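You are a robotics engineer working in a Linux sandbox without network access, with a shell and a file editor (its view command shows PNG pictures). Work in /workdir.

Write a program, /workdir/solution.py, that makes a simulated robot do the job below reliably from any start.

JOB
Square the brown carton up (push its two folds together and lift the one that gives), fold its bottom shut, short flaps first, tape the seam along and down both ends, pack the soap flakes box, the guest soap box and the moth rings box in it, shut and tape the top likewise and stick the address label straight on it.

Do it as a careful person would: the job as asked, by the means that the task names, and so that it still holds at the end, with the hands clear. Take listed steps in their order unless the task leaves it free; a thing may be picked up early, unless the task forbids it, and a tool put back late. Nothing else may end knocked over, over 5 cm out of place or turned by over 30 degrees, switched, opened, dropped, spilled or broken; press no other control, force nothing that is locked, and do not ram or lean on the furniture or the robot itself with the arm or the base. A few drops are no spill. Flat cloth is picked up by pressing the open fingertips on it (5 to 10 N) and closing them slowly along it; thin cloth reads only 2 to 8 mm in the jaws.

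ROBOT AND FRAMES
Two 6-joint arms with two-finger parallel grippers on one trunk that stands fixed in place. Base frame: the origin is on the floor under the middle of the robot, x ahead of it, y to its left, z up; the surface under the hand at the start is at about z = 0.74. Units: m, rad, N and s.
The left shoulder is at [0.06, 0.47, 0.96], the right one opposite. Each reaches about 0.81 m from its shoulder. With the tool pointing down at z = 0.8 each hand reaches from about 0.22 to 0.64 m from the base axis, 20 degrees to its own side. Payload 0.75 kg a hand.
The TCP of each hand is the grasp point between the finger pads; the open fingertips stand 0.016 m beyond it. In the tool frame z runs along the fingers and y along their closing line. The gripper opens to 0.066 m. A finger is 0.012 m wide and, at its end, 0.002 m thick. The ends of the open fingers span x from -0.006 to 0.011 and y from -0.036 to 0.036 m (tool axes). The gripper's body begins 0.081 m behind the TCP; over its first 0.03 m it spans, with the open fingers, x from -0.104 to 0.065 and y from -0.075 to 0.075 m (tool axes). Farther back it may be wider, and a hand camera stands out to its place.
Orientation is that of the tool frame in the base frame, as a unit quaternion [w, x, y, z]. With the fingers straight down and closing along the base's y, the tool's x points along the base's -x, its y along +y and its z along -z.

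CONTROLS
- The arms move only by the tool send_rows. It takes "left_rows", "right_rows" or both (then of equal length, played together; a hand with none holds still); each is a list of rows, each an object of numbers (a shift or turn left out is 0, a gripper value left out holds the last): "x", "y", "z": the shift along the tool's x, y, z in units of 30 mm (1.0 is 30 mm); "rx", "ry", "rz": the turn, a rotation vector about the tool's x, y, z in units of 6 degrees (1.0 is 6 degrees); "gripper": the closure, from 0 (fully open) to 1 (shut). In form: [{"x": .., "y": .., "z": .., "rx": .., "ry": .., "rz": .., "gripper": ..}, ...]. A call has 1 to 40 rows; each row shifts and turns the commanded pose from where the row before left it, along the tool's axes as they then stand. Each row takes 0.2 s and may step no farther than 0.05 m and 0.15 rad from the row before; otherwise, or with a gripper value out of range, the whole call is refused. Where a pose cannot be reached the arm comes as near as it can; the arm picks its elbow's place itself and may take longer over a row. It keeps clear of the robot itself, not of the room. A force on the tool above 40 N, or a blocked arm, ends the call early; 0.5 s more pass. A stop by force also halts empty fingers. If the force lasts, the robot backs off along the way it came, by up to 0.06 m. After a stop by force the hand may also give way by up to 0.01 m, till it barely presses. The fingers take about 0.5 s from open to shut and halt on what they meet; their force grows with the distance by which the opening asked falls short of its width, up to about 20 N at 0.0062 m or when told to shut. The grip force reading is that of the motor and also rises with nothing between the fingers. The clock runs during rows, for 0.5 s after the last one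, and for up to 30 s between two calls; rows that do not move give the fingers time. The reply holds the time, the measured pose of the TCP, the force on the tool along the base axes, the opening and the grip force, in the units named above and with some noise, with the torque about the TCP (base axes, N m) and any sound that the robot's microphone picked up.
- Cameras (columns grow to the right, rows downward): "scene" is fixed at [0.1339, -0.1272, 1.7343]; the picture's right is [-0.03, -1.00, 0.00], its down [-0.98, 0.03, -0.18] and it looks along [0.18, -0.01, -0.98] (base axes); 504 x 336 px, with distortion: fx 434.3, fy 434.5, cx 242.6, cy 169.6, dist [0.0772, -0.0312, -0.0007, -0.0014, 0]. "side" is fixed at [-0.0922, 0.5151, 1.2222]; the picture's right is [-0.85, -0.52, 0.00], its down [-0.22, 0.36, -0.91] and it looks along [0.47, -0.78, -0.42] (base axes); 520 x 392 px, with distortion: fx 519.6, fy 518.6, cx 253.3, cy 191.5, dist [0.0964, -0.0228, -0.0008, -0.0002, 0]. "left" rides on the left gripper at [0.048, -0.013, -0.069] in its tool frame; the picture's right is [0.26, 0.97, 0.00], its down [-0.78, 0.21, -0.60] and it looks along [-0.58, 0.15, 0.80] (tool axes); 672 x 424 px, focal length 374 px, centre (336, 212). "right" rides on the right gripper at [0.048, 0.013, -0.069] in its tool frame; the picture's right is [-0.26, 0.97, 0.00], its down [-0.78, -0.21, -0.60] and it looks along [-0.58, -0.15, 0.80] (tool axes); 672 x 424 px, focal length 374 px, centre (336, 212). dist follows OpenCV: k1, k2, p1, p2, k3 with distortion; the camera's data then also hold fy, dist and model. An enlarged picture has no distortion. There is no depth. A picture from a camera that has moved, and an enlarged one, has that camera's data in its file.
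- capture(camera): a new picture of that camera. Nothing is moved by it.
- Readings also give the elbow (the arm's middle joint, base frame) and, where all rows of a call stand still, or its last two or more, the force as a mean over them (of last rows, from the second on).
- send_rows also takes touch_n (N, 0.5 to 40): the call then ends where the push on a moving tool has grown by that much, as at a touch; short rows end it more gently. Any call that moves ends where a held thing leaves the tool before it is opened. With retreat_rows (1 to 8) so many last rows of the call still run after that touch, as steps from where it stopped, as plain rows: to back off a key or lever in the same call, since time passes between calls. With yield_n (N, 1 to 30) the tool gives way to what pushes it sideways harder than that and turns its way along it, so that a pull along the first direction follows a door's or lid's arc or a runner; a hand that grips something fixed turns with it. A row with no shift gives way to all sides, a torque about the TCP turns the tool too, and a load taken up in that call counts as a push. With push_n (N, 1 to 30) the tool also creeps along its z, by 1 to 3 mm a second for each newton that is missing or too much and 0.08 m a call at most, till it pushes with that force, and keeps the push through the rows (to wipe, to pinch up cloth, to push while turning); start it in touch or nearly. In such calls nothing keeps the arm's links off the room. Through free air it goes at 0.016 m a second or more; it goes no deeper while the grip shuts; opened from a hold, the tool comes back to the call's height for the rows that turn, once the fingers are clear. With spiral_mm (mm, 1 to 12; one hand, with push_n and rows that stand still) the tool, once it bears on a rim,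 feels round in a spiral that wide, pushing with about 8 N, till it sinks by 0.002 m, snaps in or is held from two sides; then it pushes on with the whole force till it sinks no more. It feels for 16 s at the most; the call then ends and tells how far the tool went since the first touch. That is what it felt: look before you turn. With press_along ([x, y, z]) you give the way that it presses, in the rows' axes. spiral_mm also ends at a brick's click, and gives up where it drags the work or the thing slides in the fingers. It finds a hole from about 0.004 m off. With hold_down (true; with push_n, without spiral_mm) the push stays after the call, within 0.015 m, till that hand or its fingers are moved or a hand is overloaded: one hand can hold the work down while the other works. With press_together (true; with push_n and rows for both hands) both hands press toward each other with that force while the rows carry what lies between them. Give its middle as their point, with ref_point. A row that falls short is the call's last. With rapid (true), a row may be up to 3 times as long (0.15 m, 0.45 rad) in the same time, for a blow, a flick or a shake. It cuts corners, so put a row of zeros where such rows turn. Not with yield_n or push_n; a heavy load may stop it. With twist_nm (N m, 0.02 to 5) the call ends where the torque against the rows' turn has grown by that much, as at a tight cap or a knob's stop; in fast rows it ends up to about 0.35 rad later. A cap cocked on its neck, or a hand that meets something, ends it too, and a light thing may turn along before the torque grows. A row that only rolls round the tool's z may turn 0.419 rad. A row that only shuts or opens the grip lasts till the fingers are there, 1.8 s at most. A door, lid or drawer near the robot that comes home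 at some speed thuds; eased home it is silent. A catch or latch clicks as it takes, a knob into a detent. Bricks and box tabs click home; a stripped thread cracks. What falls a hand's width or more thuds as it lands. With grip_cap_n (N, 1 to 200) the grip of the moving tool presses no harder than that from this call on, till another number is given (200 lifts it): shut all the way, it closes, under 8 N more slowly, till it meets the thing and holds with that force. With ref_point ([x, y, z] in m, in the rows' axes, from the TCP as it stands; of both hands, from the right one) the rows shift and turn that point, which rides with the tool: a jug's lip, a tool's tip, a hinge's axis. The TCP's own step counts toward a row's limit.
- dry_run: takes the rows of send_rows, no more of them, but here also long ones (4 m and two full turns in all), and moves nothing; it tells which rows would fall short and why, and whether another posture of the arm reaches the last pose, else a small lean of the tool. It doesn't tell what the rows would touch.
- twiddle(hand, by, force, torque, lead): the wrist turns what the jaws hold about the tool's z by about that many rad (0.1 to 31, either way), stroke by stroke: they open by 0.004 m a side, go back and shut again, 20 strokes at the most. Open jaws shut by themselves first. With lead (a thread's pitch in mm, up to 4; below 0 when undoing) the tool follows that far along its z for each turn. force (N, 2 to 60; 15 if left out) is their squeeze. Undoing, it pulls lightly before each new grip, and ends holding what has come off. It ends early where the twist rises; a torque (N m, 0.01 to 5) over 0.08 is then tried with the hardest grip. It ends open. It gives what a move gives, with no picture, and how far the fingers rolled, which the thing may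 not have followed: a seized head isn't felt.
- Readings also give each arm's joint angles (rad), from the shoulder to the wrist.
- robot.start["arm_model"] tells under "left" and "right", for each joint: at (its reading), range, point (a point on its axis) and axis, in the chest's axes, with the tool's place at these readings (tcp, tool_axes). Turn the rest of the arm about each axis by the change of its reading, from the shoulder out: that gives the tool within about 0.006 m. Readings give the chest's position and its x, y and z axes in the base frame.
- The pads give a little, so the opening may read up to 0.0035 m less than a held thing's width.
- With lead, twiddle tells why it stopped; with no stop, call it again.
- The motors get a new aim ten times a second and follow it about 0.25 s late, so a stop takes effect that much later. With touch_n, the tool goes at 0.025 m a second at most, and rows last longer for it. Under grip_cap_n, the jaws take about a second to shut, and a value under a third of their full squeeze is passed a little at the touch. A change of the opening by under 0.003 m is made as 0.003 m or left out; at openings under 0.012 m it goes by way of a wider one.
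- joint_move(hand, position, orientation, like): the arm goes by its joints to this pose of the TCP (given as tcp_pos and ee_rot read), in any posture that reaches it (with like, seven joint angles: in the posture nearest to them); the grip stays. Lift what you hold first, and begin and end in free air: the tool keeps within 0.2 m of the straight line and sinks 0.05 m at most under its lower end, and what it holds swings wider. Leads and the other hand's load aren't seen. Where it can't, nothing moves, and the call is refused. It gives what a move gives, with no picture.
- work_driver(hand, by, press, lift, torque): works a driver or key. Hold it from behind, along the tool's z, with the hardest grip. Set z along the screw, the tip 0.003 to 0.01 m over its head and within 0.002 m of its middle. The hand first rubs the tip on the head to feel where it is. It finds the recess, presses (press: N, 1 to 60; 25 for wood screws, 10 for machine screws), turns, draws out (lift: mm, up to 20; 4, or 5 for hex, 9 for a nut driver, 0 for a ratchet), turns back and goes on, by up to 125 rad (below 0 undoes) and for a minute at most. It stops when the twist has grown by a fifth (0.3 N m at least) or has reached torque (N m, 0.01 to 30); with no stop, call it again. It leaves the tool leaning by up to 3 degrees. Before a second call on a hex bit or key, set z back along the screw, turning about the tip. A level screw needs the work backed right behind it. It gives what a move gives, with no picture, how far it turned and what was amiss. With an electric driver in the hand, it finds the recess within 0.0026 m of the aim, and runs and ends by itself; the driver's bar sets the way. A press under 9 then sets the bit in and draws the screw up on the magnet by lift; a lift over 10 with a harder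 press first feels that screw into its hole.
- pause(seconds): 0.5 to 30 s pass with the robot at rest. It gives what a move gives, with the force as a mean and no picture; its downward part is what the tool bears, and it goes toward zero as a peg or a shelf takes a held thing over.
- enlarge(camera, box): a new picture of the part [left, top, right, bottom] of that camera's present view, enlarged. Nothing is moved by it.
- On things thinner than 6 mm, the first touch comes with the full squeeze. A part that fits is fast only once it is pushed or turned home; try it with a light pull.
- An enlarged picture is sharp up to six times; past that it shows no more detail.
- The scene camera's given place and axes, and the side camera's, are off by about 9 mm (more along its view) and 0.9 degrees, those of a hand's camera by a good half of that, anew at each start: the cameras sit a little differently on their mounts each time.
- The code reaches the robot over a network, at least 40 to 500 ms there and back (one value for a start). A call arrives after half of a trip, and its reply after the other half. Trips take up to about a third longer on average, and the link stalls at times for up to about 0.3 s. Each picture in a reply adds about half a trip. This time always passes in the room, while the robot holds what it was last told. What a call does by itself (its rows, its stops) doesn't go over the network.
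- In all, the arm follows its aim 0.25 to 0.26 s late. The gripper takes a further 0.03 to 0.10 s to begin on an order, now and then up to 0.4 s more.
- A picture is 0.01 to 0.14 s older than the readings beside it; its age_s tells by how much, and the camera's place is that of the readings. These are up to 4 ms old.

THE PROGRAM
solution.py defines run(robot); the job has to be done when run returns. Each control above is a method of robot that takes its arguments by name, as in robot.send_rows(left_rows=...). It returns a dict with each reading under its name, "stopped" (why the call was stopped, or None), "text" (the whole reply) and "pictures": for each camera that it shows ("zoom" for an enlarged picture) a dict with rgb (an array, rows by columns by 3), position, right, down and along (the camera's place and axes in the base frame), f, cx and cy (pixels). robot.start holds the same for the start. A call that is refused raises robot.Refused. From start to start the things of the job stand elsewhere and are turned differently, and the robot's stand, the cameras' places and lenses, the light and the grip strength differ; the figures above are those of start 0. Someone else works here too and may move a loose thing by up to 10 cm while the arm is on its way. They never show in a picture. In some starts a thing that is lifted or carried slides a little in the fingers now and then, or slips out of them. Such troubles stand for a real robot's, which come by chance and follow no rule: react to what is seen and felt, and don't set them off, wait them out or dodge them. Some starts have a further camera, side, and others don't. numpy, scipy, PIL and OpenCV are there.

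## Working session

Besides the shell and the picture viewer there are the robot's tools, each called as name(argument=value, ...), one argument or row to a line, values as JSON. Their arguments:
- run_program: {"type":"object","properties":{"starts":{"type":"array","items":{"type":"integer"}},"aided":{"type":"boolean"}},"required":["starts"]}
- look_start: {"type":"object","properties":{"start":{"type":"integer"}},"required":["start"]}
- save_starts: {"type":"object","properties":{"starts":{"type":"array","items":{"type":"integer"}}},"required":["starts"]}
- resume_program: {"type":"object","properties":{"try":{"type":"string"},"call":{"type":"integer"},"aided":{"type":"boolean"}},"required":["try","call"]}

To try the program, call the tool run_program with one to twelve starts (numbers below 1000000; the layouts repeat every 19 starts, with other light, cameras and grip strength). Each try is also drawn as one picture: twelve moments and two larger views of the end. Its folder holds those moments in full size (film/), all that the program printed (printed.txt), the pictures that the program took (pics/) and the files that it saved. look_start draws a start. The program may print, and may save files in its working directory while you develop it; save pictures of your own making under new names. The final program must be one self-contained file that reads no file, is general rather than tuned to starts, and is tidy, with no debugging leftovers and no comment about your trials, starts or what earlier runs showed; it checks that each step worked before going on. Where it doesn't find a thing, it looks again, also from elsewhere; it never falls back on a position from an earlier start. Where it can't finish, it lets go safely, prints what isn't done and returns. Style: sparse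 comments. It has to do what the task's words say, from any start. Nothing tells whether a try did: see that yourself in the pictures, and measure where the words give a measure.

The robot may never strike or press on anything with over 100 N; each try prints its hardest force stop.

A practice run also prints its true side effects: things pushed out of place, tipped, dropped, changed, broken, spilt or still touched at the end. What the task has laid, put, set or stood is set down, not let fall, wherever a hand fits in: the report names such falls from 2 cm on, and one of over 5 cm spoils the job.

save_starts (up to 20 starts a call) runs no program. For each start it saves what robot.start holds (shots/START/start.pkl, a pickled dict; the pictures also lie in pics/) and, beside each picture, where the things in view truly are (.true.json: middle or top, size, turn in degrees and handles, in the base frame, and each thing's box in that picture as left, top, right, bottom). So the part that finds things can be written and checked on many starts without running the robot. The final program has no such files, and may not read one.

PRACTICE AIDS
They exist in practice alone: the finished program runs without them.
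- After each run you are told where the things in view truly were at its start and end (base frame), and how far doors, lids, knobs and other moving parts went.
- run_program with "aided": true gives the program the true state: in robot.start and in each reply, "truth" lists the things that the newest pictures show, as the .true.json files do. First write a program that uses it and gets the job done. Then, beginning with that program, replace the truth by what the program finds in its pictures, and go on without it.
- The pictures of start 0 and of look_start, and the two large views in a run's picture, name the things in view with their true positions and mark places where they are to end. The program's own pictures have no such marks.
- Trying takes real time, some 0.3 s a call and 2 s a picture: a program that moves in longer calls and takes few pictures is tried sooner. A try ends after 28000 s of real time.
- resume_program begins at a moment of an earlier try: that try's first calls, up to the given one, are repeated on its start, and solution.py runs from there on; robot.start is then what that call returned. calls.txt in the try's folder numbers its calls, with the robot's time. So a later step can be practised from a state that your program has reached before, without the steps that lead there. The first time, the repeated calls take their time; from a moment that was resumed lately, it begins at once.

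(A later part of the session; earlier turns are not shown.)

run_program(
  starts=[65,72,68,75,76,77,78,79,80,81],
  aided=true,
)

```text
start 65: the program ran to its end; ended at 1863 s after 853 calls; force stops 0; side effects: none; picture: runs/095_start65/film.png
truly, at the start (base frame, m): brown carton middle [0.39, -0.2, 0.742], turned -90.0 degrees; soap flakes box middle [0.393, 0.028, 0.77], turned -172.0 degrees; brown carton inside top [0.348, -0.2, 0.818], turned -90.0 degrees; guest soap box middle [0.339, 0.153, 0.76], turned 6.0 degrees; moth rings box middle [0.275, 0.06, 0.771], turned -90.0 degrees; address label middle [0.494, 0.06, 0.815], turned -90.0 degrees; brown carton back wall middle [0.39, -0.35, 0.751], turned to 178.0 degrees (shut 90.0, open 0.0); brown carton back bottom flap middle [0.304, -0.35, 0.751], turned to 0.0 degrees (shut 90.0, open 0.0); brown carton back top flap middle [0.477, -0.35, 0.751], turned to 0.0 degrees (shut 90.0, open 0.0); brown carton left wall middle [0.39, -0.17, 0.748], turned to 2.0 degrees (shut 90.0, open 0.0); brown carton front bottom flap middle [0.304, -0.2, 0.742], turned to 0.0 degrees (shut 90.0, open 0.0); brown carton left bottom flap middle [0.308, -0.17, 0.748], turned to 0.0 degrees (shut 90.0, open 0.0); brown carton front top flap middle [0.477, -0.2, 0.742], turned to 0.0 degrees (shut 90.0, open 0.0); brown carton left top flap middle [0.473, -0.17, 0.748], turned to 0.0 degrees (shut 90.0, open 0.0); label feeder middle [0.52, 0.06, 0.777], turned -90.0 degrees; carton leaflet middle [0.655, -0.24, 0.873], turned -90.0 degrees
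truly, at the end (base frame, m): brown carton middle [0.417, -0.172, 0.79], turned -96.0 degrees; soap flakes box middle [0.348, -0.207, 0.777], turned 84.0 degrees; brown carton inside top [0.34, -0.164, 0.748], turned -96.0 degrees; guest soap box middle [0.317, -0.125, 0.767], turned -96.0 degrees; moth rings box middle [0.387, -0.137, 0.778], turned 174.0 degrees; address label middle [0.311, -0.16, 0.84], turned 173.0 degrees; red tape gun middle [0.405, -0.575, 0.769], turned 0.0 degrees
truly, parts that move: brown carton back wall turns from 90 (shut) to 0 (open) degrees: 178 at the start, 89.1 to 178 on the way, 90.7 at the end; brown carton back bottom flap turns from 90 (shut) to 0 (open) degrees: 0 at the start, -1.8 to 90.3 on the way, 90 at the end; brown carton back top flap turns from 90 (shut) to 0 (open) degrees: 0 at the start, -45 to 90.3 on the way, 90.2 at the end; brown carton left wall turns from 90 (shut) to 0 (open) degrees: 2 at the start, 2 to 90.9 on the way, 89.3 at the end; brown carton front bottom flap turns from 90 (shut) to 0 (open) degrees: 0 at the start, -6.6 to 90.3 on the way, 90 at the end; brown carton left bottom flap turns from 90 (shut) to 0 (open) degrees: 0 at the start, 0 to 92.6 on the way, 89.7 at the end; brown carton front top flap turns from 90 (shut) to 0 (open) degrees: 0 at the start, -47.5 to 90.3 on the way, 90.2 at the end; brown carton left top flap turns from 90 (shut) to 0 (open) degrees: 0 at the start, -54.9 to 90 on the way, 89.9 at the end
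130 to park_box Try 1 of 6: no room for the left hand to work.
196 tow.away Try 1 of 6: the carton is not to be seen.
finished | call 853 real 2216 MB 393

start 72: the program ran to its end; ended at 1717 s after 865 calls; force stops 0; side effects: none; picture: runs/095_start72/film.png
truly, at the start (base frame, m): brown carton middle [0.433, -0.082, 0.742], turned -91.0 degrees; soap flakes box middle [0.406, 0.098, 0.77], turned -177.0 degrees; brown carton inside top [0.391, -0.082, 0.818], turned -91.0 degrees; guest soap box middle [0.454, 0.224, 0.76], turned -83.0 degrees; moth rings box middle [0.334, 0.135, 0.771], turned -84.0 degrees; address label middle [0.548, 0.181, 0.815], turned -94.0 degrees; brown carton front bottom flap middle [0.346, -0.081, 0.742], turned to 0.0 degrees (shut 90.0, open 0.0); brown carton left bottom flap middle [0.351, -0.051, 0.748], turned to 0.0 degrees (shut 90.0, open 0.0); brown carton back bottom flap middle [0.345, -0.231, 0.751], turned to 0.0 degrees (shut 90.0, open 0.0); brown carton left wall middle [0.433, -0.052, 0.748], turned to 2.0 degrees (shut 90.0, open 0.0); brown carton back wall middle [0.431, -0.232, 0.751], turned to 178.0 degrees (shut 90.0, open 0.0); brown carton right bottom flap middle [0.349, -0.262, 0.744], turned to -0.0 degrees (shut 90.0, open 0.0); brown carton left top flap middle [0.516, -0.053, 0.748], turned to 0.0 degrees (shut 90.0, open 0.0); brown carton front top flap middle [0.519, -0.083, 0.742], turned to 0.0 degrees (shut 90.0, open 0.0); brown carton back top flap middle [0.518, -0.233, 0.751], turned to 0.0 degrees (shut 90.0, open 0.0); label feeder middle [0.574, 0.179, 0.777], turned -94.0 degrees
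truly, at the end (base frame, m): brown carton middle [0.431, -0.15, 0.79], turned -90.0 degrees; soap flakes box middle [0.367, -0.19, 0.777], turned 90.0 degrees; brown carton inside top [0.354, -0.15, 0.748], turned -90.0 degrees; guest soap box middle [0.326, -0.115, 0.767], turned -91.0 degrees; moth rings box middle [0.397, -0.117, 0.778], turned 180.0 degrees; address label middle [0.322, -0.145, 0.84], turned 178.0 degrees
truly, parts that move: brown carton front bottom flap turns from 90 (shut) to 0 (open) degrees: 0 at the start, -3.3 to 90.4 on the way, 90 at the end; brown carton left bottom flap turns from 90 (shut) to 0 (open) degrees: 0 at the start, 0 to 92.4 on the way, 89.7 at the end; brown carton back bottom flap turns from 90 (shut) to 0 (open) degrees: 0 at the start, -4.2 to 90.3 on the way, 90 at the end; brown carton left wall turns from 90 (shut) to 0 (open) degrees: 2 at the start, 2 to 91.5 on the way, 88.9 at the end; brown carton back wall turns from 90 (shut) to 0 (open) degrees: 178 at the start, 88.5 to 178 on the way, 91.1 at the end; brown carton right bottom flap turns from 90 (shut) to 0 (open) degrees: -0 at the start, -0 to 92.8 on the way, 89.7 at the end; brown carton left top flap turns from 90 (shut) to 0 (open) degrees: 0 at the start, -55.7 to 90 on the way, 89.9 at the end; brown carton front top flap turns from 90 (shut) to 0 (open) degrees: 0 at the start, -48.3 to 90.3 on the way, 90.1 at the end
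finished | call 865 real 1994 MB 547

start 68: the program ran to its end; ended at 1401 s after 807 calls; force stops 0; side effects: none; picture: runs/095_start68/film.png
truly, at the start (base frame, m): brown carton middle [0.468, 0.016, 0.742], turned -83.0 degrees; soap flakes box middle [0.45, 0.187, 0.77], turned -127.0 degrees; brown carton inside top [0.426, 0.011, 0.818], turned -83.0 degrees; guest soap box middle [0.391, 0.293, 0.76], turned 154.0 degrees; moth rings box middle [0.321, 0.185, 0.771], turned -93.0 degrees; address label middle [0.608, 0.225, 0.815], turned -94.0 degrees; brown carton back bottom flap middle [0.4, -0.143, 0.751], turned to 0.0 degrees (shut 90.0, open 0.0); brown carton front bottom flap middle [0.382, 0.006, 0.742], turned to 0.0 degrees (shut 90.0, open 0.0); brown carton left bottom flap middle [0.383, 0.036, 0.748], turned to 0.0 degrees (shut 90.0, open 0.0); brown carton right bottom flap middle [0.407, -0.172, 0.744], turned to -0.0 degrees (shut 90.0, open 0.0); brown carton back wall middle [0.486, -0.133, 0.751], turned to 178.0 degrees (shut 90.0, open 0.0); brown carton left wall middle [0.465, 0.046, 0.748], turned to 2.0 degrees (shut 90.0, open 0.0); brown carton right wall middle [0.489, -0.163, 0.744], turned to 2.0 degrees (shut 90.0, open 0.0); brown carton back top flap middle [0.572, -0.123, 0.751], turned to 0.0 degrees (shut 90.0, open 0.0); brown carton front top flap middle [0.554, 0.026, 0.742], turned to 0.0 degrees (shut 90.0, open 0.0); brown carton left top flap middle [0.547, 0.056, 0.748], turned to 0.0 degrees (shut 90.0, open 0.0)
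truly, at the end (base frame, m): brown carton middle [0.434, -0.157, 0.79], turned -90.0 degrees; soap flakes box middle [0.371, -0.197, 0.777], turned -88.0 degrees; brown carton inside top [0.358, -0.157, 0.748], turned -90.0 degrees; guest soap box middle [0.333, -0.122, 0.767], turned 91.0 degrees; moth rings box middle [0.403, -0.122, 0.778], turned 91.0 degrees; address label middle [0.324, -0.152, 0.84], turned 180.0 degrees
truly, parts that move: brown carton back bottom flap turns from 90 (shut) to 0 (open) degrees: 0 at the start, -5.1 to 90.3 on the way, 90 at the end; brown carton front bottom flap turns from 90 (shut) to 0 (open) degrees: 0 at the start, -6.7 to 90.3 on the way, 90 at the end; brown carton left bottom flap turns from 90 (shut) to 0 (open) degrees: 0 at the start, 0 to 90 on the way, 89.7 at the end; brown carton right bottom flap turns from 90 (shut) to 0 (open) degrees: -0 at the start, -0 to 92.6 on the way, 89.7 at the end; brown carton back wall turns from 90 (shut) to 0 (open) degrees: 178 at the start, 89.5 to 178 on the way, 91.1 at the end; brown carton left wall turns from 90 (shut) to 0 (open) degrees: 2 at the start, 2 to 90.5 on the way, 88.9 at the end; brown carton right wall turns from 90 (shut) to 0 (open) degrees: 2 at the start, 2 to 90.5 on the way, 88.9 at the end; brown carton back top flap turns from 90 (shut) to 0 (open) degrees: 0 at the start, -45.8 to 90.3 on the way, 90.2 at the end
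finished | call 807 real 1725 MB 392

start 75: the program ran to its end; ended at 1489 s after 792 calls; force stops 0; side effects: none; picture: runs/095_start75/film.png
truly, at the start (base frame, m): brown carton middle [0.48, -0.066, 0.742], turned -92.0 degrees; soap flakes box middle [0.417, 0.106, 0.77], turned -117.0 degrees; brown carton inside top [0.438, -0.064, 0.818], turned -92.0 degrees; guest soap box middle [0.398, 0.25, 0.76], turned -125.0 degrees; moth rings box middle [0.307, 0.131, 0.771], turned -99.0 degrees; address label middle [0.562, 0.177, 0.815], turned -95.0 degrees; brown carton front bottom flap middle [0.394, -0.063, 0.742], turned to 0.0 degrees (shut 90.0, open 0.0); brown carton left bottom flap middle [0.399, -0.033, 0.748], turned to 0.0 degrees (shut 90.0, open 0.0); brown carton back bottom flap middle [0.389, -0.213, 0.751], turned to 0.0 degrees (shut 90.0, open 0.0); label feeder middle [0.588, 0.175, 0.777], turned -95.0 degrees; brown carton right bottom flap middle [0.392, -0.243, 0.744], turned to -0.0 degrees (shut 90.0, open 0.0); brown carton left wall middle [0.481, -0.035, 0.748], turned to 2.0 degrees (shut 90.0, open 0.0); brown carton back wall middle [0.475, -0.215, 0.751], turned to 178.0 degrees (shut 90.0, open 0.0); brown carton right wall middle [0.474, -0.246, 0.744], turned to 2.0 degrees (shut 90.0, open 0.0); brown carton left top flap middle [0.564, -0.038, 0.748], turned to 0.0 degrees (shut 90.0, open 0.0); brown carton front top flap middle [0.567, -0.068, 0.742], turned to 0.0 degrees (shut 90.0, open 0.0)
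truly, at the end (base frame, m): brown carton middle [0.426, -0.158, 0.79], turned -90.0 degrees; soap flakes box middle [0.36, -0.199, 0.777], turned -89.0 degrees; brown carton inside top [0.349, -0.158, 0.748], turned -90.0 degrees; guest soap box middle [0.32, -0.123, 0.767], turned -90.0 degrees; moth rings box middle [0.393, -0.125, 0.778], turned 91.0 degrees; address label middle [0.317, -0.152, 0.84], turned 180.0 degrees; red tape gun middle [0.432, -0.486, 0.769], turned 1.0 degrees
truly, parts that move: brown carton front bottom flap turns from 90 (shut) to 0 (open) degrees: 0 at the start, -6.3 to 90.3 on the way, 90 at the end; brown carton left bottom flap turns from 90 (shut) to 0 (open) degrees: 0 at the start, 0 to 91.9 on the way, 89.7 at the end; brown carton back bottom flap turns from 90 (shut) to 0 (open) degrees: 0 at the start, -3.7 to 90.3 on the way, 90 at the end; brown carton right bottom flap turns from 90 (shut) to 0 (open) degrees: -0 at the start, -0 to 95.4 on the way, 89.7 at the end; brown carton left wall turns from 90 (shut) to 0 (open) degrees: 2 at the start, 2 to 92.6 on the way, 89.5 at the end; brown carton back wall turns from 90 (shut) to 0 (open) degrees: 178 at the start, 87.4 to 178 on the way, 90.5 at the end; brown carton right wall turns from 90 (shut) to 0 (open) degrees: 2 at the start, 2 to 92.6 on the way, 89.5 at the end; brown carton left top flap turns from 90 (shut) to 0 (open) degrees: 0 at the start, -53 to 93 on the way, 89.9 at the end
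finished | call 792 real 1827 MB 395

start 76: the program ran to its end; ended at 1434 s after 800 calls; force stops 0; side effects: none; picture: runs/095_start76/film.png
truly, at the start (base frame, m): brown carton middle [0.344, -0.189, 0.742], turned -103.0 degrees; soap flakes box middle [0.309, 0.015, 0.77], turned 15.0 degrees; brown carton inside top [0.303, -0.18, 0.818], turned -103.0 degrees; guest soap box middle [0.327, 0.127, 0.76], turned -74.0 degrees; moth rings box middle [0.227, 0.054, 0.771], turned -115.0 degrees; address label middle [0.468, 0.078, 0.815], turned -112.0 degrees; label feeder middle [0.492, 0.068, 0.777], turned -112.0 degrees; brown carton back wall middle [0.31, -0.335, 0.751], turned to 178.0 degrees (shut 90.0, open 0.0); brown carton left wall middle [0.351, -0.16, 0.748], turned to 2.0 degrees (shut 90.0, open 0.0); brown carton back top flap middle [0.394, -0.355, 0.751], turned to 0.0 degrees (shut 90.0, open 0.0); brown carton left top flap middle [0.431, -0.179, 0.748], turned to 0.0 degrees (shut 90.0, open 0.0); brown carton front top flap middle [0.428, -0.209, 0.742], turned to 0.0 degrees (shut 90.0, open 0.0); brown carton back bottom flap middle [0.226, -0.316, 0.751], turned to 0.0 degrees (shut 90.0, open 0.0); brown carton left bottom flap middle [0.271, -0.141, 0.748], turned to 0.0 degrees (shut 90.0, open 0.0); brown carton front bottom flap middle [0.26, -0.17, 0.742], turned to 0.0 degrees (shut 90.0, open 0.0); carton leaflet middle [0.615, -0.26, 0.873], turned -97.0 degrees
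truly, at the end (base frame, m): brown carton middle [0.418, -0.166, 0.79], turned -95.0 degrees; soap flakes box middle [0.348, -0.202, 0.777], turned -96.0 degrees; brown carton inside top [0.342, -0.159, 0.748], turned -95.0 degrees; guest soap box middle [0.316, -0.123, 0.767], turned -96.0 degrees; moth rings box middle [0.384, -0.13, 0.778], turned 175.0 degrees; address label middle [0.308, -0.156, 0.84], turned 174.0 degrees; red tape gun middle [0.376, -0.622, 0.769], turned -22.0 degrees
truly, parts that move: brown carton back wall turns from 90 (shut) to 0 (open) degrees: 178 at the start, 87.8 to 178 on the way, 92.6 at the end; brown carton left wall turns from 90 (shut) to 0 (open) degrees: 2 at the start, 2 to 92.2 on the way, 87.4 at the end; brown carton back top flap turns from 90 (shut) to 0 (open) degrees: 0 at the start, -46 to 90.3 on the way, 90.2 at the end; brown carton left top flap turns from 90 (shut) to 0 (open) degrees: 0 at the start, -55 to 90 on the way, 89.9 at the end; brown carton front top flap turns from 90 (shut) to 0 (open) degrees: 0 at the start, -48.3 to 90.3 on the way, 90.2 at the end; brown carton back bottom flap turns from 90 (shut) to 0 (open) degrees: 0 at the start, -1.3 to 90.3 on the way, 90 at the end; brown carton left bottom flap turns from 90 (shut) to 0 (open) degrees: 0 at the start, 0 to 94.1 on the way, 89.7 at the end; brown carton front bottom flap turns from 90 (shut) to 0 (open) degrees: 0 at the start, -3.4 to 90.4 on the way, 90 at the end
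finished | call 800 real 1778 MB 390

start 77: the program ran to its end; ended at 1495 s after 844 calls; force stops 0; side effects: none; picture: runs/095_start77/film.png
truly, at the start (base frame, m): brown carton middle [0.424, -0.168, 0.742], turned -107.0 degrees; soap flakes box middle [0.466, 0.095, 0.77], turned -91.0 degrees; brown carton inside top [0.384, -0.156, 0.818], turned -107.0 degrees; guest soap box middle [0.436, 0.196, 0.76], turned -29.0 degrees; moth rings box middle [0.283, 0.086, 0.771], turned -85.0 degrees; address label middle [0.601, 0.123, 0.815], turned -106.0 degrees; brown carton left bottom flap middle [0.354, -0.115, 0.748], turned to 0.0 degrees (shut 90.0, open 0.0); brown carton front bottom flap middle [0.342, -0.143, 0.742], turned to 0.0 degrees (shut 90.0, open 0.0); brown carton left wall middle [0.433, -0.139, 0.748], turned to 2.0 degrees (shut 90.0, open 0.0); brown carton back bottom flap middle [0.298, -0.287, 0.751], turned to 0.0 degrees (shut 90.0, open 0.0); label feeder middle [0.626, 0.116, 0.777], turned -106.0 degrees; brown carton back wall middle [0.381, -0.312, 0.751], turned to 178.0 degrees (shut 90.0, open 0.0); brown carton right bottom flap middle [0.293, -0.317, 0.744], turned to -0.0 degrees (shut 90.0, open 0.0); brown carton left top flap middle [0.512, -0.163, 0.748], turned to 0.0 degrees (shut 90.0, open 0.0); brown carton right wall middle [0.372, -0.341, 0.744], turned to 2.0 degrees (shut 90.0, open 0.0); brown carton front top flap middle [0.507, -0.193, 0.742], turned to 0.0 degrees (shut 90.0, open 0.0)
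truly, at the end (base frame, m): brown carton middle [0.438, -0.154, 0.79], turned -91.0 degrees; soap flakes box middle [0.376, -0.195, 0.777], turned -90.0 degrees; brown carton inside top [0.361, -0.153, 0.748], turned -91.0 degrees; guest soap box middle [0.333, -0.118, 0.767], turned -91.0 degrees; moth rings box middle [0.401, -0.127, 0.778], turned 179.0 degrees; address label middle [0.331, -0.153, 0.84], turned 179.0 degrees
truly, parts that move: brown carton left bottom flap turns from 90 (shut) to 0 (open) degrees: 0 at the start, 0 to 93.7 on the way, 89.7 at the end; brown carton front bottom flap turns from 90 (shut) to 0 (open) degrees: 0 at the start, -6.6 to 90.4 on the way, 90 at the end; brown carton left wall turns from 90 (shut) to 0 (open) degrees: 2 at the start, 2 to 92.7 on the way, 89.6 at the end; brown carton back bottom flap turns from 90 (shut) to 0 (open) degrees: 0 at the start, -4.9 to 90.3 on the way, 90 at the end; brown carton back wall turns from 90 (shut) to 0 (open) degrees: 178 at the start, 87.3 to 178 on the way, 90.4 at the end; brown carton right bottom flap turns from 90 (shut) to 0 (open) degrees: -0 at the start, -0 to 93.6 on the way, 89.7 at the end; brown carton left top flap turns from 90 (shut) to 0 (open) degrees: 0 at the start, -52.9 to 93.2 on the way, 89.9 at the end; brown carton right wall turns from 90 (shut) to 0 (open) degrees: 2 at the start, 2 to 92.7 on the way, 89.6 at the end
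502 pack_box.away Try 1 of 6: the soap flakes box is not to be seen.
finished | call 844 real 1796 MB 398

start 78: the program ran to its end; ended at 1310 s after 786 calls; force stops 0; side effects: none; picture: runs/095_start78/film.png
truly, at the start (base frame, m): brown carton middle [0.39, -0.159, 0.742], turned -85.0 degrees; soap flakes box middle [0.399, 0.102, 0.77], turned -42.0 degrees; brown carton inside top [0.348, -0.162, 0.818], turned -85.0 degrees; guest soap box middle [0.362, 0.256, 0.76], turned 177.0 degrees; moth rings box middle [0.247, 0.169, 0.771], turned -84.0 degrees; address label middle [0.54, 0.149, 0.815], turned -90.0 degrees; brown carton left bottom flap middle [0.306, -0.136, 0.748], turned to 0.0 degrees (shut 90.0, open 0.0); brown carton front bottom flap middle [0.304, -0.166, 0.742], turned to 0.0 degrees (shut 90.0, open 0.0); brown carton left wall middle [0.388, -0.129, 0.748], turned to 2.0 degrees (shut 90.0, open 0.0); brown carton back bottom flap middle [0.316, -0.315, 0.751], turned to 0.0 degrees (shut 90.0, open 0.0); label feeder middle [0.566, 0.149, 0.777], turned -90.0 degrees; brown carton back wall middle [0.402, -0.308, 0.751], turned to 178.0 degrees (shut 90.0, open 0.0); brown carton left top flap middle [0.47, -0.122, 0.748], turned to 0.0 degrees (shut 90.0, open 0.0); brown carton front top flap middle [0.476, -0.152, 0.742], turned to 0.0 degrees (shut 90.0, open 0.0); brown carton right bottom flap middle [0.322, -0.345, 0.744], turned to -0.0 degrees (shut 90.0, open 0.0); brown carton back top flap middle [0.488, -0.302, 0.751], turned to 0.0 degrees (shut 90.0, open 0.0)
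truly, at the end (base frame, m): brown carton middle [0.429, -0.156, 0.79], turned -92.0 degrees; soap flakes box middle [0.365, -0.197, 0.777], turned 88.0 degrees; brown carton inside top [0.353, -0.153, 0.748], turned -92.0 degrees; guest soap box middle [0.326, -0.118, 0.767], turned -92.0 degrees; moth rings box middle [0.397, -0.123, 0.778], turned 178.0 degrees; address label middle [0.323, -0.15, 0.84], turned 178.0 degrees; red tape gun middle [0.448, -0.482, 0.769], turned -12.0 degrees
truly, parts that move: brown carton left bottom flap turns from 90 (shut) to 0 (open) degrees: 0 at the start, 0 to 93 on the way, 89.7 at the end; brown carton front bottom flap turns from 90 (shut) to 0 (open) degrees: 0 at the start, -5.7 to 90.4 on the way, 90 at the end; brown carton left wall turns from 90 (shut) to 0 (open) degrees: 2 at the start, 2 to 91.5 on the way, 88.4 at the end; brown carton back bottom flap turns from 90 (shut) to 0 (open) degrees: 0 at the start, -5.2 to 90.3 on the way, 90 at the end; brown carton back wall turns from 90 (shut) to 0 (open) degrees: 178 at the start, 88.5 to 178 on the way, 91.6 at the end; brown carton left top flap turns from 90 (shut) to 0 (open) degrees: 0 at the start, -54.8 to 90 on the way, 89.9 at the end; brown carton front top flap turns from 90 (shut) to 0 (open) degrees: 0 at the start, -47.7 to 90.3 on the way, 90.2 at the end; brown carton right bottom flap turns from 90 (shut) to 0 (open) degrees: -0 at the start, -0 to 93.1 on the way, 89.7 at the end
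finished | call 786 real 1646 MB 400

start 79: the program ran to its end; ended at 1327 s after 777 calls; force stops 0; side effects: none; picture: runs/095_start79/film.png
truly, at the start (base frame, m): soap flakes box middle [0.317, 0.153, 0.77], turned -96.0 degrees; brown carton inside top [0.272, -0.063, 0.818], turned -81.0 degrees; guest soap box middle [0.281, 0.281, 0.76], turned 80.0 degrees; moth rings box middle [0.222, 0.181, 0.771], turned -79.0 degrees; address label middle [0.473, 0.24, 0.815], turned -116.0 degrees; brown carton left wall middle [0.309, -0.027, 0.748], turned to 2.0 degrees (shut 90.0, open 0.0); brown carton left top flap middle [0.39, -0.014, 0.748], turned to 0.0 degrees (shut 90.0, open 0.0); brown carton front top flap middle [0.399, -0.044, 0.742], turned to 0.0 degrees (shut 90.0, open 0.0); brown carton left bottom flap middle [0.227, -0.04, 0.748], turned to 0.0 degrees (shut 90.0, open 0.0); brown carton front bottom flap middle [0.228, -0.07, 0.742], turned to 0.0 degrees (shut 90.0, open 0.0); brown carton back wall middle [0.336, -0.205, 0.751], turned to 178.0 degrees (shut 90.0, open 0.0); brown carton back top flap middle [0.422, -0.192, 0.751], turned to 0.0 degrees (shut 90.0, open 0.0); brown carton right wall middle [0.341, -0.235, 0.744], turned to 2.0 degrees (shut 90.0, open 0.0); brown carton back bottom flap middle [0.251, -0.218, 0.751], turned to 0.0 degrees (shut 90.0, open 0.0); brown carton right top flap middle [0.422, -0.222, 0.744], turned to -0.0 degrees (shut 90.0, open 0.0); carton leaflet middle [0.617, -0.09, 0.873], turned -90.0 degrees
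truly, at the end (base frame, m): brown carton middle [0.43, -0.152, 0.79], turned -90.0 degrees; soap flakes box middle [0.363, -0.193, 0.777], turned 89.0 degrees; brown carton inside top [0.353, -0.152, 0.748], turned -90.0 degrees; guest soap box middle [0.325, -0.116, 0.767], turned 90.0 degrees; moth rings box middle [0.394, -0.117, 0.778], turned 180.0 degrees; address label middle [0.321, -0.146, 0.84], turned 180.0 degrees
truly, parts that move: brown carton left wall turns from 90 (shut) to 0 (open) degrees: 2 at the start, 2 to 92 on the way, 89.6 at the end; brown carton left top flap turns from 90 (shut) to 0 (open) degrees: 0 at the start, -58.3 to 94.2 on the way, 89.9 at the end; brown carton front top flap turns from 90 (shut) to 0 (open) degrees: 0 at the start, -49.5 to 90.3 on the way, 90.2 at the end; brown carton left bottom flap turns from 90 (shut) to 0 (open) degrees: 0 at the start, 0 to 92.9 on the way, 89.7 at the end; brown carton front bottom flap turns from 90 (shut) to 0 (open) degrees: 0 at the start, -2.6 to 90.4 on the way, 90 at the end; brown carton back wall turns from 90 (shut) to 0 (open) degrees: 178 at the start, 88 to 178 on the way, 90.4 at the end; brown carton back top flap turns from 90 (shut) to 0 (open) degrees: 0 at the start, -46.9 to 90.5 on the way, 90.3 at the end; brown carton right wall turns from 90 (shut) to 0 (open) degrees: 2 at the start, 2 to 92 on the way, 89.6 at the end
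706 to watch Try 1 of 6: the label feeder is not to be seen.
finished | call 777 real 1752 MB 386

start 80: the program ran to its end; ended at 1362 s after 774 calls; force stops 0; side effects: none; picture: runs/095_start80/film.png
truly, at the start (base frame, m): soap flakes box middle [0.371, 0.09, 0.77], turned -86.0 degrees; brown carton inside top [0.311, -0.089, 0.818], turned -85.0 degrees; guest soap box middle [0.417, 0.191, 0.76], turned -77.0 degrees; moth rings box middle [0.271, 0.124, 0.771], turned -96.0 degrees; address label middle [0.531, 0.133, 0.815], turned -102.0 degrees; label feeder middle [0.557, 0.128, 0.777], turned -102.0 degrees; brown carton left bottom flap middle [0.268, -0.063, 0.748], turned to 0.0 degrees (shut 90.0, open 0.0); brown carton front bottom flap middle [0.267, -0.093, 0.742], turned to 0.0 degrees (shut 90.0, open 0.0); brown carton left top flap middle [0.433, -0.048, 0.748], turned to 0.0 degrees (shut 90.0, open 0.0); brown carton left wall middle [0.35, -0.055, 0.748], turned to 2.0 degrees (shut 90.0, open 0.0); brown carton back bottom flap middle [0.281, -0.242, 0.751], turned to 0.0 degrees (shut 90.0, open 0.0); brown carton back wall middle [0.367, -0.234, 0.751], turned to 178.0 degrees (shut 90.0, open 0.0); brown carton front top flap middle [0.439, -0.077, 0.742], turned to 0.0 degrees (shut 90.0, open 0.0); brown carton right bottom flap middle [0.287, -0.272, 0.744], turned to -0.0 degrees (shut 90.0, open 0.0); brown carton right wall middle [0.369, -0.265, 0.744], turned to 2.0 degrees (shut 90.0, open 0.0); brown carton back top flap middle [0.453, -0.227, 0.751], turned to 0.0 degrees (shut 90.0, open 0.0)
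truly, at the end (base frame, m): brown carton middle [0.425, -0.159, 0.79], turned -92.0 degrees; soap flakes box middle [0.361, -0.197, 0.777], turned 89.0 degrees; brown carton inside top [0.349, -0.157, 0.748], turned -92.0 degrees; guest soap box middle [0.322, -0.12, 0.767], turned -92.0 degrees; moth rings box middle [0.392, -0.125, 0.778], turned 88.0 degrees; address label middle [0.319, -0.151, 0.84], turned 178.0 degrees
truly, parts that move: brown carton left bottom flap turns from 90 (shut) to 0 (open) degrees: 0 at the start, 0 to 94.6 on the way, 89.7 at the end; brown carton front bottom flap turns from 90 (shut) to 0 (open) degrees: 0 at the start, -3.5 to 90.4 on the way, 90 at the end; brown carton left top flap turns from 90 (shut) to 0 (open) degrees: 0 at the start, -52.6 to 90 on the way, 89.9 at the end; brown carton left wall turns from 90 (shut) to 0 (open) degrees: 2 at the start, 2 to 92.6 on the way, 89.5 at the end; brown carton back bottom flap turns from 90 (shut) to 0 (open) degrees: 0 at the start, -4.1 to 90.3 on the way, 90 at the end; brown carton back wall turns from 90 (shut) to 0 (open) degrees: 178 at the start, 87.4 to 178 on the way, 90.5 at the end; brown carton front top flap turns from 90 (shut) to 0 (open) degrees: 0 at the start, -46.8 to 90.3 on the way, 90.1 at the end; brown carton right bottom flap turns from 90 (shut) to 0 (open) degrees: -0 at the start, -0 to 94.9 on the way, 89.7 at the end
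finished | call 774 real 1691 MB 396

start 81: the program ran to its end; ended at 1950 s after 962 calls; force stops 0; side effects: none; picture: runs/095_start81/film.png
truly, at the start (base frame, m): soap flakes box middle [0.325, 0.109, 0.77], turned 108.0 degrees; brown carton inside top [0.254, -0.087, 0.818], turned -76.0 degrees; guest soap box middle [0.329, 0.199, 0.76], turned -111.0 degrees; moth rings box middle [0.229, 0.177, 0.771], turned -105.0 degrees; address label middle [0.487, 0.167, 0.815], turned -85.0 degrees; brown carton left wall middle [0.287, -0.047, 0.748], turned to 2.0 degrees (shut 90.0, open 0.0); brown carton left bottom flap middle [0.208, -0.067, 0.748], turned to 0.0 degrees (shut 90.0, open 0.0); brown carton front bottom flap middle [0.211, -0.097, 0.742], turned to 0.0 degrees (shut 90.0, open 0.0); brown carton left top flap middle [0.367, -0.027, 0.748], turned to 0.0 degrees (shut 90.0, open 0.0); brown carton front top flap middle [0.379, -0.055, 0.742], turned to 0.0 degrees (shut 90.0, open 0.0); brown carton back wall middle [0.331, -0.222, 0.751], turned to 178.0 degrees (shut 90.0, open 0.0); brown carton back bottom flap middle [0.248, -0.243, 0.751], turned to 0.0 degrees (shut 90.0, open 0.0); brown carton back top flap middle [0.415, -0.201, 0.751], turned to 0.0 degrees (shut 90.0, open 0.0); brown carton right wall middle [0.339, -0.251, 0.744], turned to 2.0 degrees (shut 90.0, open 0.0); brown carton right bottom flap middle [0.259, -0.271, 0.744], turned to -0.0 degrees (shut 90.0, open 0.0); brown carton right top flap middle [0.419, -0.231, 0.744], turned to -0.0 degrees (shut 90.0, open 0.0)
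truly, at the end (base frame, m): brown carton middle [0.429, -0.15, 0.79], turned -90.0 degrees; address label middle [0.487, 0.167, 0.815], turned -85.0 degrees; brown carton right top flap middle [0.352, -0.22, 0.834], turned to 90.0 degrees (shut 90.0, open 0.0); brown carton left top flap middle [0.352, -0.082, 0.834], turned to 90.0 degrees (shut 90.0, open 0.0); brown carton right wall middle [0.353, -0.258, 0.79], turned to 89.4 degrees (shut 90.0, open 0.0); brown carton left wall middle [0.352, -0.044, 0.79], turned to 89.4 degrees (shut 90.0, open 0.0); brown carton back top flap middle [0.314, -0.152, 0.838], turned to 90.3 degrees (shut 90.0, open 0.0); brown carton front top flap middle [0.391, -0.15, 0.838], turned to 90.3 degrees (shut 90.0, open 0.0); brown carton back wall middle [0.275, -0.152, 0.79], turned to 90.6 degrees (shut 90.0, open 0.0); label feeder middle [0.513, 0.17, 0.777], turned -85.0 degrees; red tape gun middle [0.554, -0.067, 0.767], turned -101.0 degrees; carton leaflet middle [0.687, -0.128, 0.873], turned -95.0 degrees
truly, parts that move: brown carton left wall turns from 90 (shut) to 0 (open) degrees: 2 at the start, 2 to 92.6 on the way, 89.4 at the end; brown carton left bottom flap turns from 90 (shut) to 0 (open) degrees: 0 at the start, 0 to 93.1 on the way, 89.7 at the end; brown carton front bottom flap turns from 90 (shut) to 0 (open) degrees: 0 at the start, -3.2 to 90.4 on the way, 90 at the end; brown carton left top flap turns from 90 (shut) to 0 (open) degrees: 0 at the start, -54 to 90.6 on the way, 90 at the end; brown carton front top flap turns from 90 (shut) to 0 (open) degrees: 0 at the start, -46.3 to 90.3 on the way, 90.3 at the end; brown carton back wall turns from 90 (shut) to 0 (open) degrees: 178 at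 the start, 87.4 to 178 on the way, 90.6 at the end; brown carton back bottom flap turns from 90 (shut) to 0 (open) degrees: 0 at the start, -5.1 to 90.3 on the way, 90 at the end; brown carton back top flap turns from 90 (shut) to 0 (open) degrees: 0 at the start, -42.8 to 90.3 on the way, 90.3 at the end
520 pack_box.near Try 1 of 6: the moth rings box has moved.
733 to tape_left Try 1 of 6: the right hand was stopped on its way.
810 to watch Try 2 of 6: the tape gun is lost.
846 to take_gun Try 3 of 6: no room for the right hand to work.
883 to take_gun Try 4 of 6: no room for the right hand to work.
920 to take_gun Try 5 of 6: no room for the right hand to work.
957 to take_gun Try 6 of 6: no room for the right hand to work.
12 tape the top: Trouble('every try failed') | call 962 real 2237 MB 391
```

```bash
cd /workdir && head -1 runs/095_start81/log.txt; awk '$1>=690 && $1<=740' runs/095_start81/log.txt | cut -c1-190 | grep -v 'tape_right.edge'; grep 'SEEK\|RECOVERED' runs/095_start81/log.txt | tail -4 | cut -c1-330; for a in 65:196 77:502 79:706; do grep -v '^[0-9]*    ' runs/095_start${a%:*}/log.txt | awk -v n=${a#*:} '$1>=n-8 && $1<=n' | cut -c1-190; done
```

```text
0 LIMITS (-1, -1) (-1, -1) (-1, -1)
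691 GUN#74 -0.8,0.0,16.7 swing 9.2 share 0.45 | T (array([-4.,  2., 11.]), 6.2)
692    to hold_end send_ R[-7, 1, -11] w21.7
693    to hold_end send_ L[0, 1, -6] w66.1
694    to hold_end joint L[0, 1, -4] w66.1
695    to hold_end send_ L[-4, 6, -1] w66.1
695 READY hold_end left {'sign': 1} 15
698 LOOK#75 carton 350,-155,-92.0 w91 n51 r88 f43 l85 -> 349,-155,-91.9 w91 n51 r82 f43 l86 share 0.93 sl | T [0.431, -0.155, 0.79] -91.0 t90 w90/? F43 R87 B51 L87
699    hold_end.near send_ L[-6, 8, 1] w66.1
700    hold_end.press send_ L[0, 2, 13] w65.0
703 LOOK#76 carton 349,-155,-91.9 w91 n89 r90 f89 l90 -> 349,-155,-92.0 w91 n87 r90 f85 l90 share 0.95 sl | T [0.431, -0.155, 0.79] -91.0 t90 w90/? F84 R90 B87 L90
704    to tape_right send_ R[0, -1, -2] w21.7
704 READY tape_right right {} 14
705    tape_right.near send_ R[0, 0, 0] w21.7
706    tape_right.press send_ R[1, -2, 9] w22.0 heard: rip
707    tape_right.top send_ R[-5, 2, -4] w22.0 heard: rip, rip, rip
714    tape_right.away send_ R[1, 0, -9] w22.0 heard: snap
715    hold_end.away send_ L[-1, -1, -5] w66.1
719 LOOK#77 carton 349,-155,-92.0 w91 n87 r90 f85 l90 -> 348,-151,-91.6 w91 n91 r90 f90 l90 share 0.94 slr | T [0.43, -0.152, 0.79] -91.0 t90 w89/? F90 R90 B90 L90
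720    to show_gun send_ R[4, 0, -5] w22.0
720 READY show_gun right {} 15
725 GUN#78 0.1,0.0,21.5 swing 7.5 share 0.42 | T (array([-5.,  2., 10.]), 6.0)
726    to hold_edge send_ R[4, -1, -5] w22.0
727    to hold_edge send_ L[-1, 14, -1] w66.1
727 READY hold_edge left {'sign': 1} 13
730 LOOK#79 carton 348,-151,-91.6 w91 n91 r90 f92 l90 -> 347,-154,-91.5 w90 n91 r90 f95 l91 share 0.83 sl | T [0.43, -0.152, 0.79] -91.0 t90 w89/89 F90 R90 B90 L90
731    hold_edge.near send_ L[-2, 11, 2] w66.1
732    hold_edge.press send_ L[0, 4, 16] w66.1
733    to tape_left send_ R[1, -1, 1] w0.0 heard: thud
733 STOP send_rows stopped in row 8 (right hand): the held thing left the tool; the commanded pose is now the measured one []
733 READY tape_left right {'lean': 9} 3
733 NOTE to tape_left Try 1 of 6: the right hand was stopped on its way.
734    recover joint R[-1, 0, -2] w0.0
735    recover send_ L[0, 2, -4] w66.1
736    recover send_ L[7, 1, 6] w66.1
737    recover send_ R[1, -1, -3] w0.0
910 SEEK tape gun 582,12,-100.0  | T [0.554, -0.067, 0.767] -101.0 t176
920 RECOVERED cart 346,-153,-90.6 w91 n90 r92 f97 l88 T [0.429, -0.15, 0.79] -90.0 t90 w89/89 F90 R90 B90 L90; labe 485,164,-85.2 T [0.513, 0.17, 0.777] -85.0 t0; tape 582,12,-100.0 T -;
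947 SEEK tape gun 582,12,-100.0  | T [0.554, -0.067, 0.767] -101.0 t176
957 RECOVERED cart 346,-153,-90.6 w91 n91 r90 f91 l94 T [0.429, -0.15, 0.79] -90.0 t90 w89/89 F90 R90 B90 L90; labe 485,164,-85.2 T [0.513, 0.17, 0.777] -85.0 t0; tape 582,12,-100.0 T -;
196 LOOK#12 carton 331,-150,-89.3 w2 n0 r0 f0 l0 -> 330,-153,-88.2 w2 n0 r0 f0 l0 share 0.35 srsr | T [0.297, -0.165, 0.742] -67.0 t0 w2/? F0 R? B0 L0
196 NOTE tow.away Try 1 of 6: the carton is not to be seen.
502 LOOK#48 soap flakes box 355,-42,-84.8 -> 355,-43,-84.6 share 0.42 ss | T [0.361, -0.044, 0.777] -85.0 t0
502 NOTE pack_box.away Try 1 of 6: the soap flakes box is not to be seen.
698 READY watch right {'side': 0, 'steep': 48, 'flip': 1} 15
702 LOOK#75 carton 354,-150,-90.0 w91 n86 r90 f88 l92 -> 354,-151,-89.9 w91 n87 r90 f87 l93 share 0.93 slr | T [0.429, -0.153, 0.79] -90.0 t90 w90/90 F90 R90 B90 L90
702 STEP 13 stick the label on clock 1216 real 1615 MB 386
706 LOOK#76 label feeder 472,243,-115.4 -> 472,243,-115.4 share 0.00 ss | T -
706 NOTE to watch Try 1 of 6: the label feeder is not to be seen.
```

View /workdir/runs/095_start81/film.png

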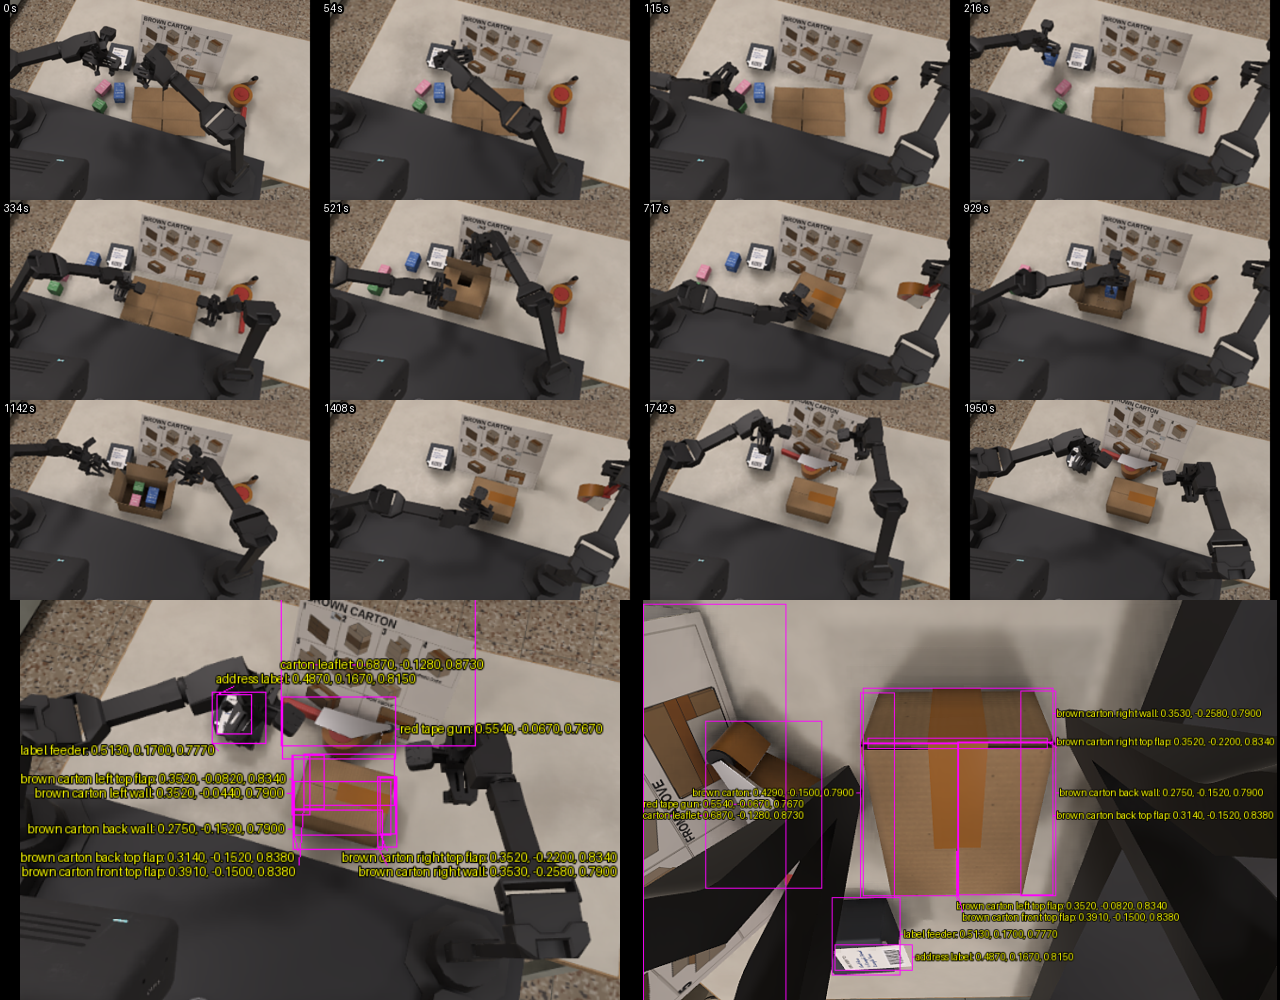

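```bash
cd /workdir && for r in runs/0[789]*_start*; do [ -f $r/log.txt ] || continue; n=$(grep -n 'left the tool' $r/log.txt | cut -d: -f1); for k in $n; do echo "$(basename $r) $(sed -n "$((k-1))p" $r/log.txt | cut -c1-75) => $(tail -1 $r/printed.txt | cut -c1-70)"; done; done; echo; ls -d runs/0[789]*_start* | wc -l; grep -l 'STEP 6' runs/0[789]*_start*/log.txt | wc -l; grep -c 'not in the hand' runs/0[789]*_start*/log.txt | grep -v ':0'; sed -n '/^class Gun/,/^class HeldGun/p' p/e_things.py; sed -n '/def travel/,$p' p/c_arms.py
```

```text
076_start9 382    tape_right.edge send_ R[0, -1, 1] w0.0 heard: snap => 5 tape the bottom: Trouble('it failed five times') | call 718 real 143
078_start8 142    park_box.around send_ L[-6, 5, -2] w29.1 => finished | call 809 real 2632
083_start16 622    take_gun.lift send_ R[1, -1, 1] w0.0 => 12 tape the top: Trouble('it failed five times') | call 967 real 1952
083_start16 962    to tape_left send_ R[2, 0, 2] w0.0 heard: thud => 12 tape the top: Trouble('it failed five times') | call 967 real 1952
083_start9 487    pack_box.around send_ L[2, -1, 1] w14.4 => finished | call 1037 real 2065
094_start67 608    pack_box.around send_ L[0, 0, 1] w20.8 => finished | call 926 real 2164
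095_start81 733    to tape_left send_ R[1, -1, 1] w0.0 heard: thud => 12 tape the top: Trouble('every try failed') | call 962 real 2237 MB 3

112
60
runs/078_start8/log.txt:1
runs/083_start9/log.txt:1
runs/094_start67/log.txt:1
class Gun(Thing):
    """Its origin is the middle of the handle; x points ahead, and the roller lies toward -y unless it is flipped over."""
    name, colours, flipped = 'tape gun', [RED] + [ORANGE] * 6 + [RED] * 4, False
    HANDLE, ROLL, ROLLER = solid(0 * Z, (0.0643, 0.0096, 0.0143)), vec(0.1238, 0.0275, 0), vec(0.229, -0.035, 0)
    SHAPE = joined([HANDLE, disc(ROLL, 0.052, 0.024, 6), disc(ROLL, 0.0355, 0.025, 4)])
    BULK = joined([HANDLE, disc(ROLL, 0.052, 0.029, 4), solid(vec(0.187, -0.021, 0), (0.057, 0.014, 0.029), rot(Z, -18))])

    @property
    def height(self):
        return 0.023 if self.flipped else 0.029

    def shape(self):
        return placed(self.SHAPE, 0 * Z, rot(X, 180 * self.flipped))

    def bulk(self):
        return placed(self.BULK, self.at(), self.axes @ rot(X, 180 * self.flipped))

    def screen(self):
        return placed(block((0.028, -0.031, 0.026), (0.16, 0.025, 0.028)), self.at(), self.axes) if self.flipped else NOTHING

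    def variants(self):
        return [self.but(yaw=yaw, flipped=flipped) for flipped in (False, True) for yaw in range(-150, 181, 30)]


class HeldGun(Gun):
    def travel(self, hand, goal):
        """Moves a hand through free air; the wrist's singularity is crossed by a joint move."""
        arms = self.arms
        arms.bias[hand] = np.zeros(6)
        if arms.unsure[hand]:
            arms.swing(hand, arms.joints(hand))
        corners_, path = self.route(hand, goal), [arms.aim[hand]]
        for a, b in zip(corners_, corners_[1:]):
            n = max(norm((a - b) * LEVER) / 0.05, np.abs(a - b).max() / 0.13)
            path += list(eased(np.linspace(a, b, 2 + int(n)))[1:])
        path = np.array(path)
        singular = np.abs(path[:, 4] - arms.offset[hand][4]) < 0.15
        awkward = singular[1:] | singular[:-1]
        for by_joints, group in itertools.groupby(range(1, len(path)), key=lambda i: awkward[i - 1]):
            part = path[list(group)]
            stops = part[::-8][::-1]
            if not (all(arms.swing(hand, q) for q in stops) if by_joints else arms.follow({hand: part})):
                raise Trouble(f'the {hand} hand was stopped on its way')
        if np.abs(arms.joints(hand) - goal).max() > 0.1 and not arms.swing(hand, goal):
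            raise Trouble(f'the {hand} hand did not arrive')

    def slack(self, hand, q, tool, without=()):
        """How much room a joint path has to spare, in metres: to obstacles and, scaled, to joint limits."""
        solids, margins = self.obstacles((*without, 'table', 'platform'))
        read = q - self.arms.offset[hand]
        gap, own = self.clearance(hand, q, tool, solids)
        platform = gaps(arm_shape(hand, read, tool[:BODY_PARTS + FINGER_PARTS])[:, 2:], PLATFORM).min()
        table = corners(arm_shape(hand, q, tool[:BODY_PARTS]))[..., 2].min() - TABLE
        return min((gap - margins + 0.015).min(), own.min(), 1.5 * (platform - 0.0055), table, spare_reach(read))

    def spare(self, solids, without=()):
        others, margins = self.obstacles((*without, 'table'))
        return (gaps(solids[None], others) - margins + 0.015).min()
```

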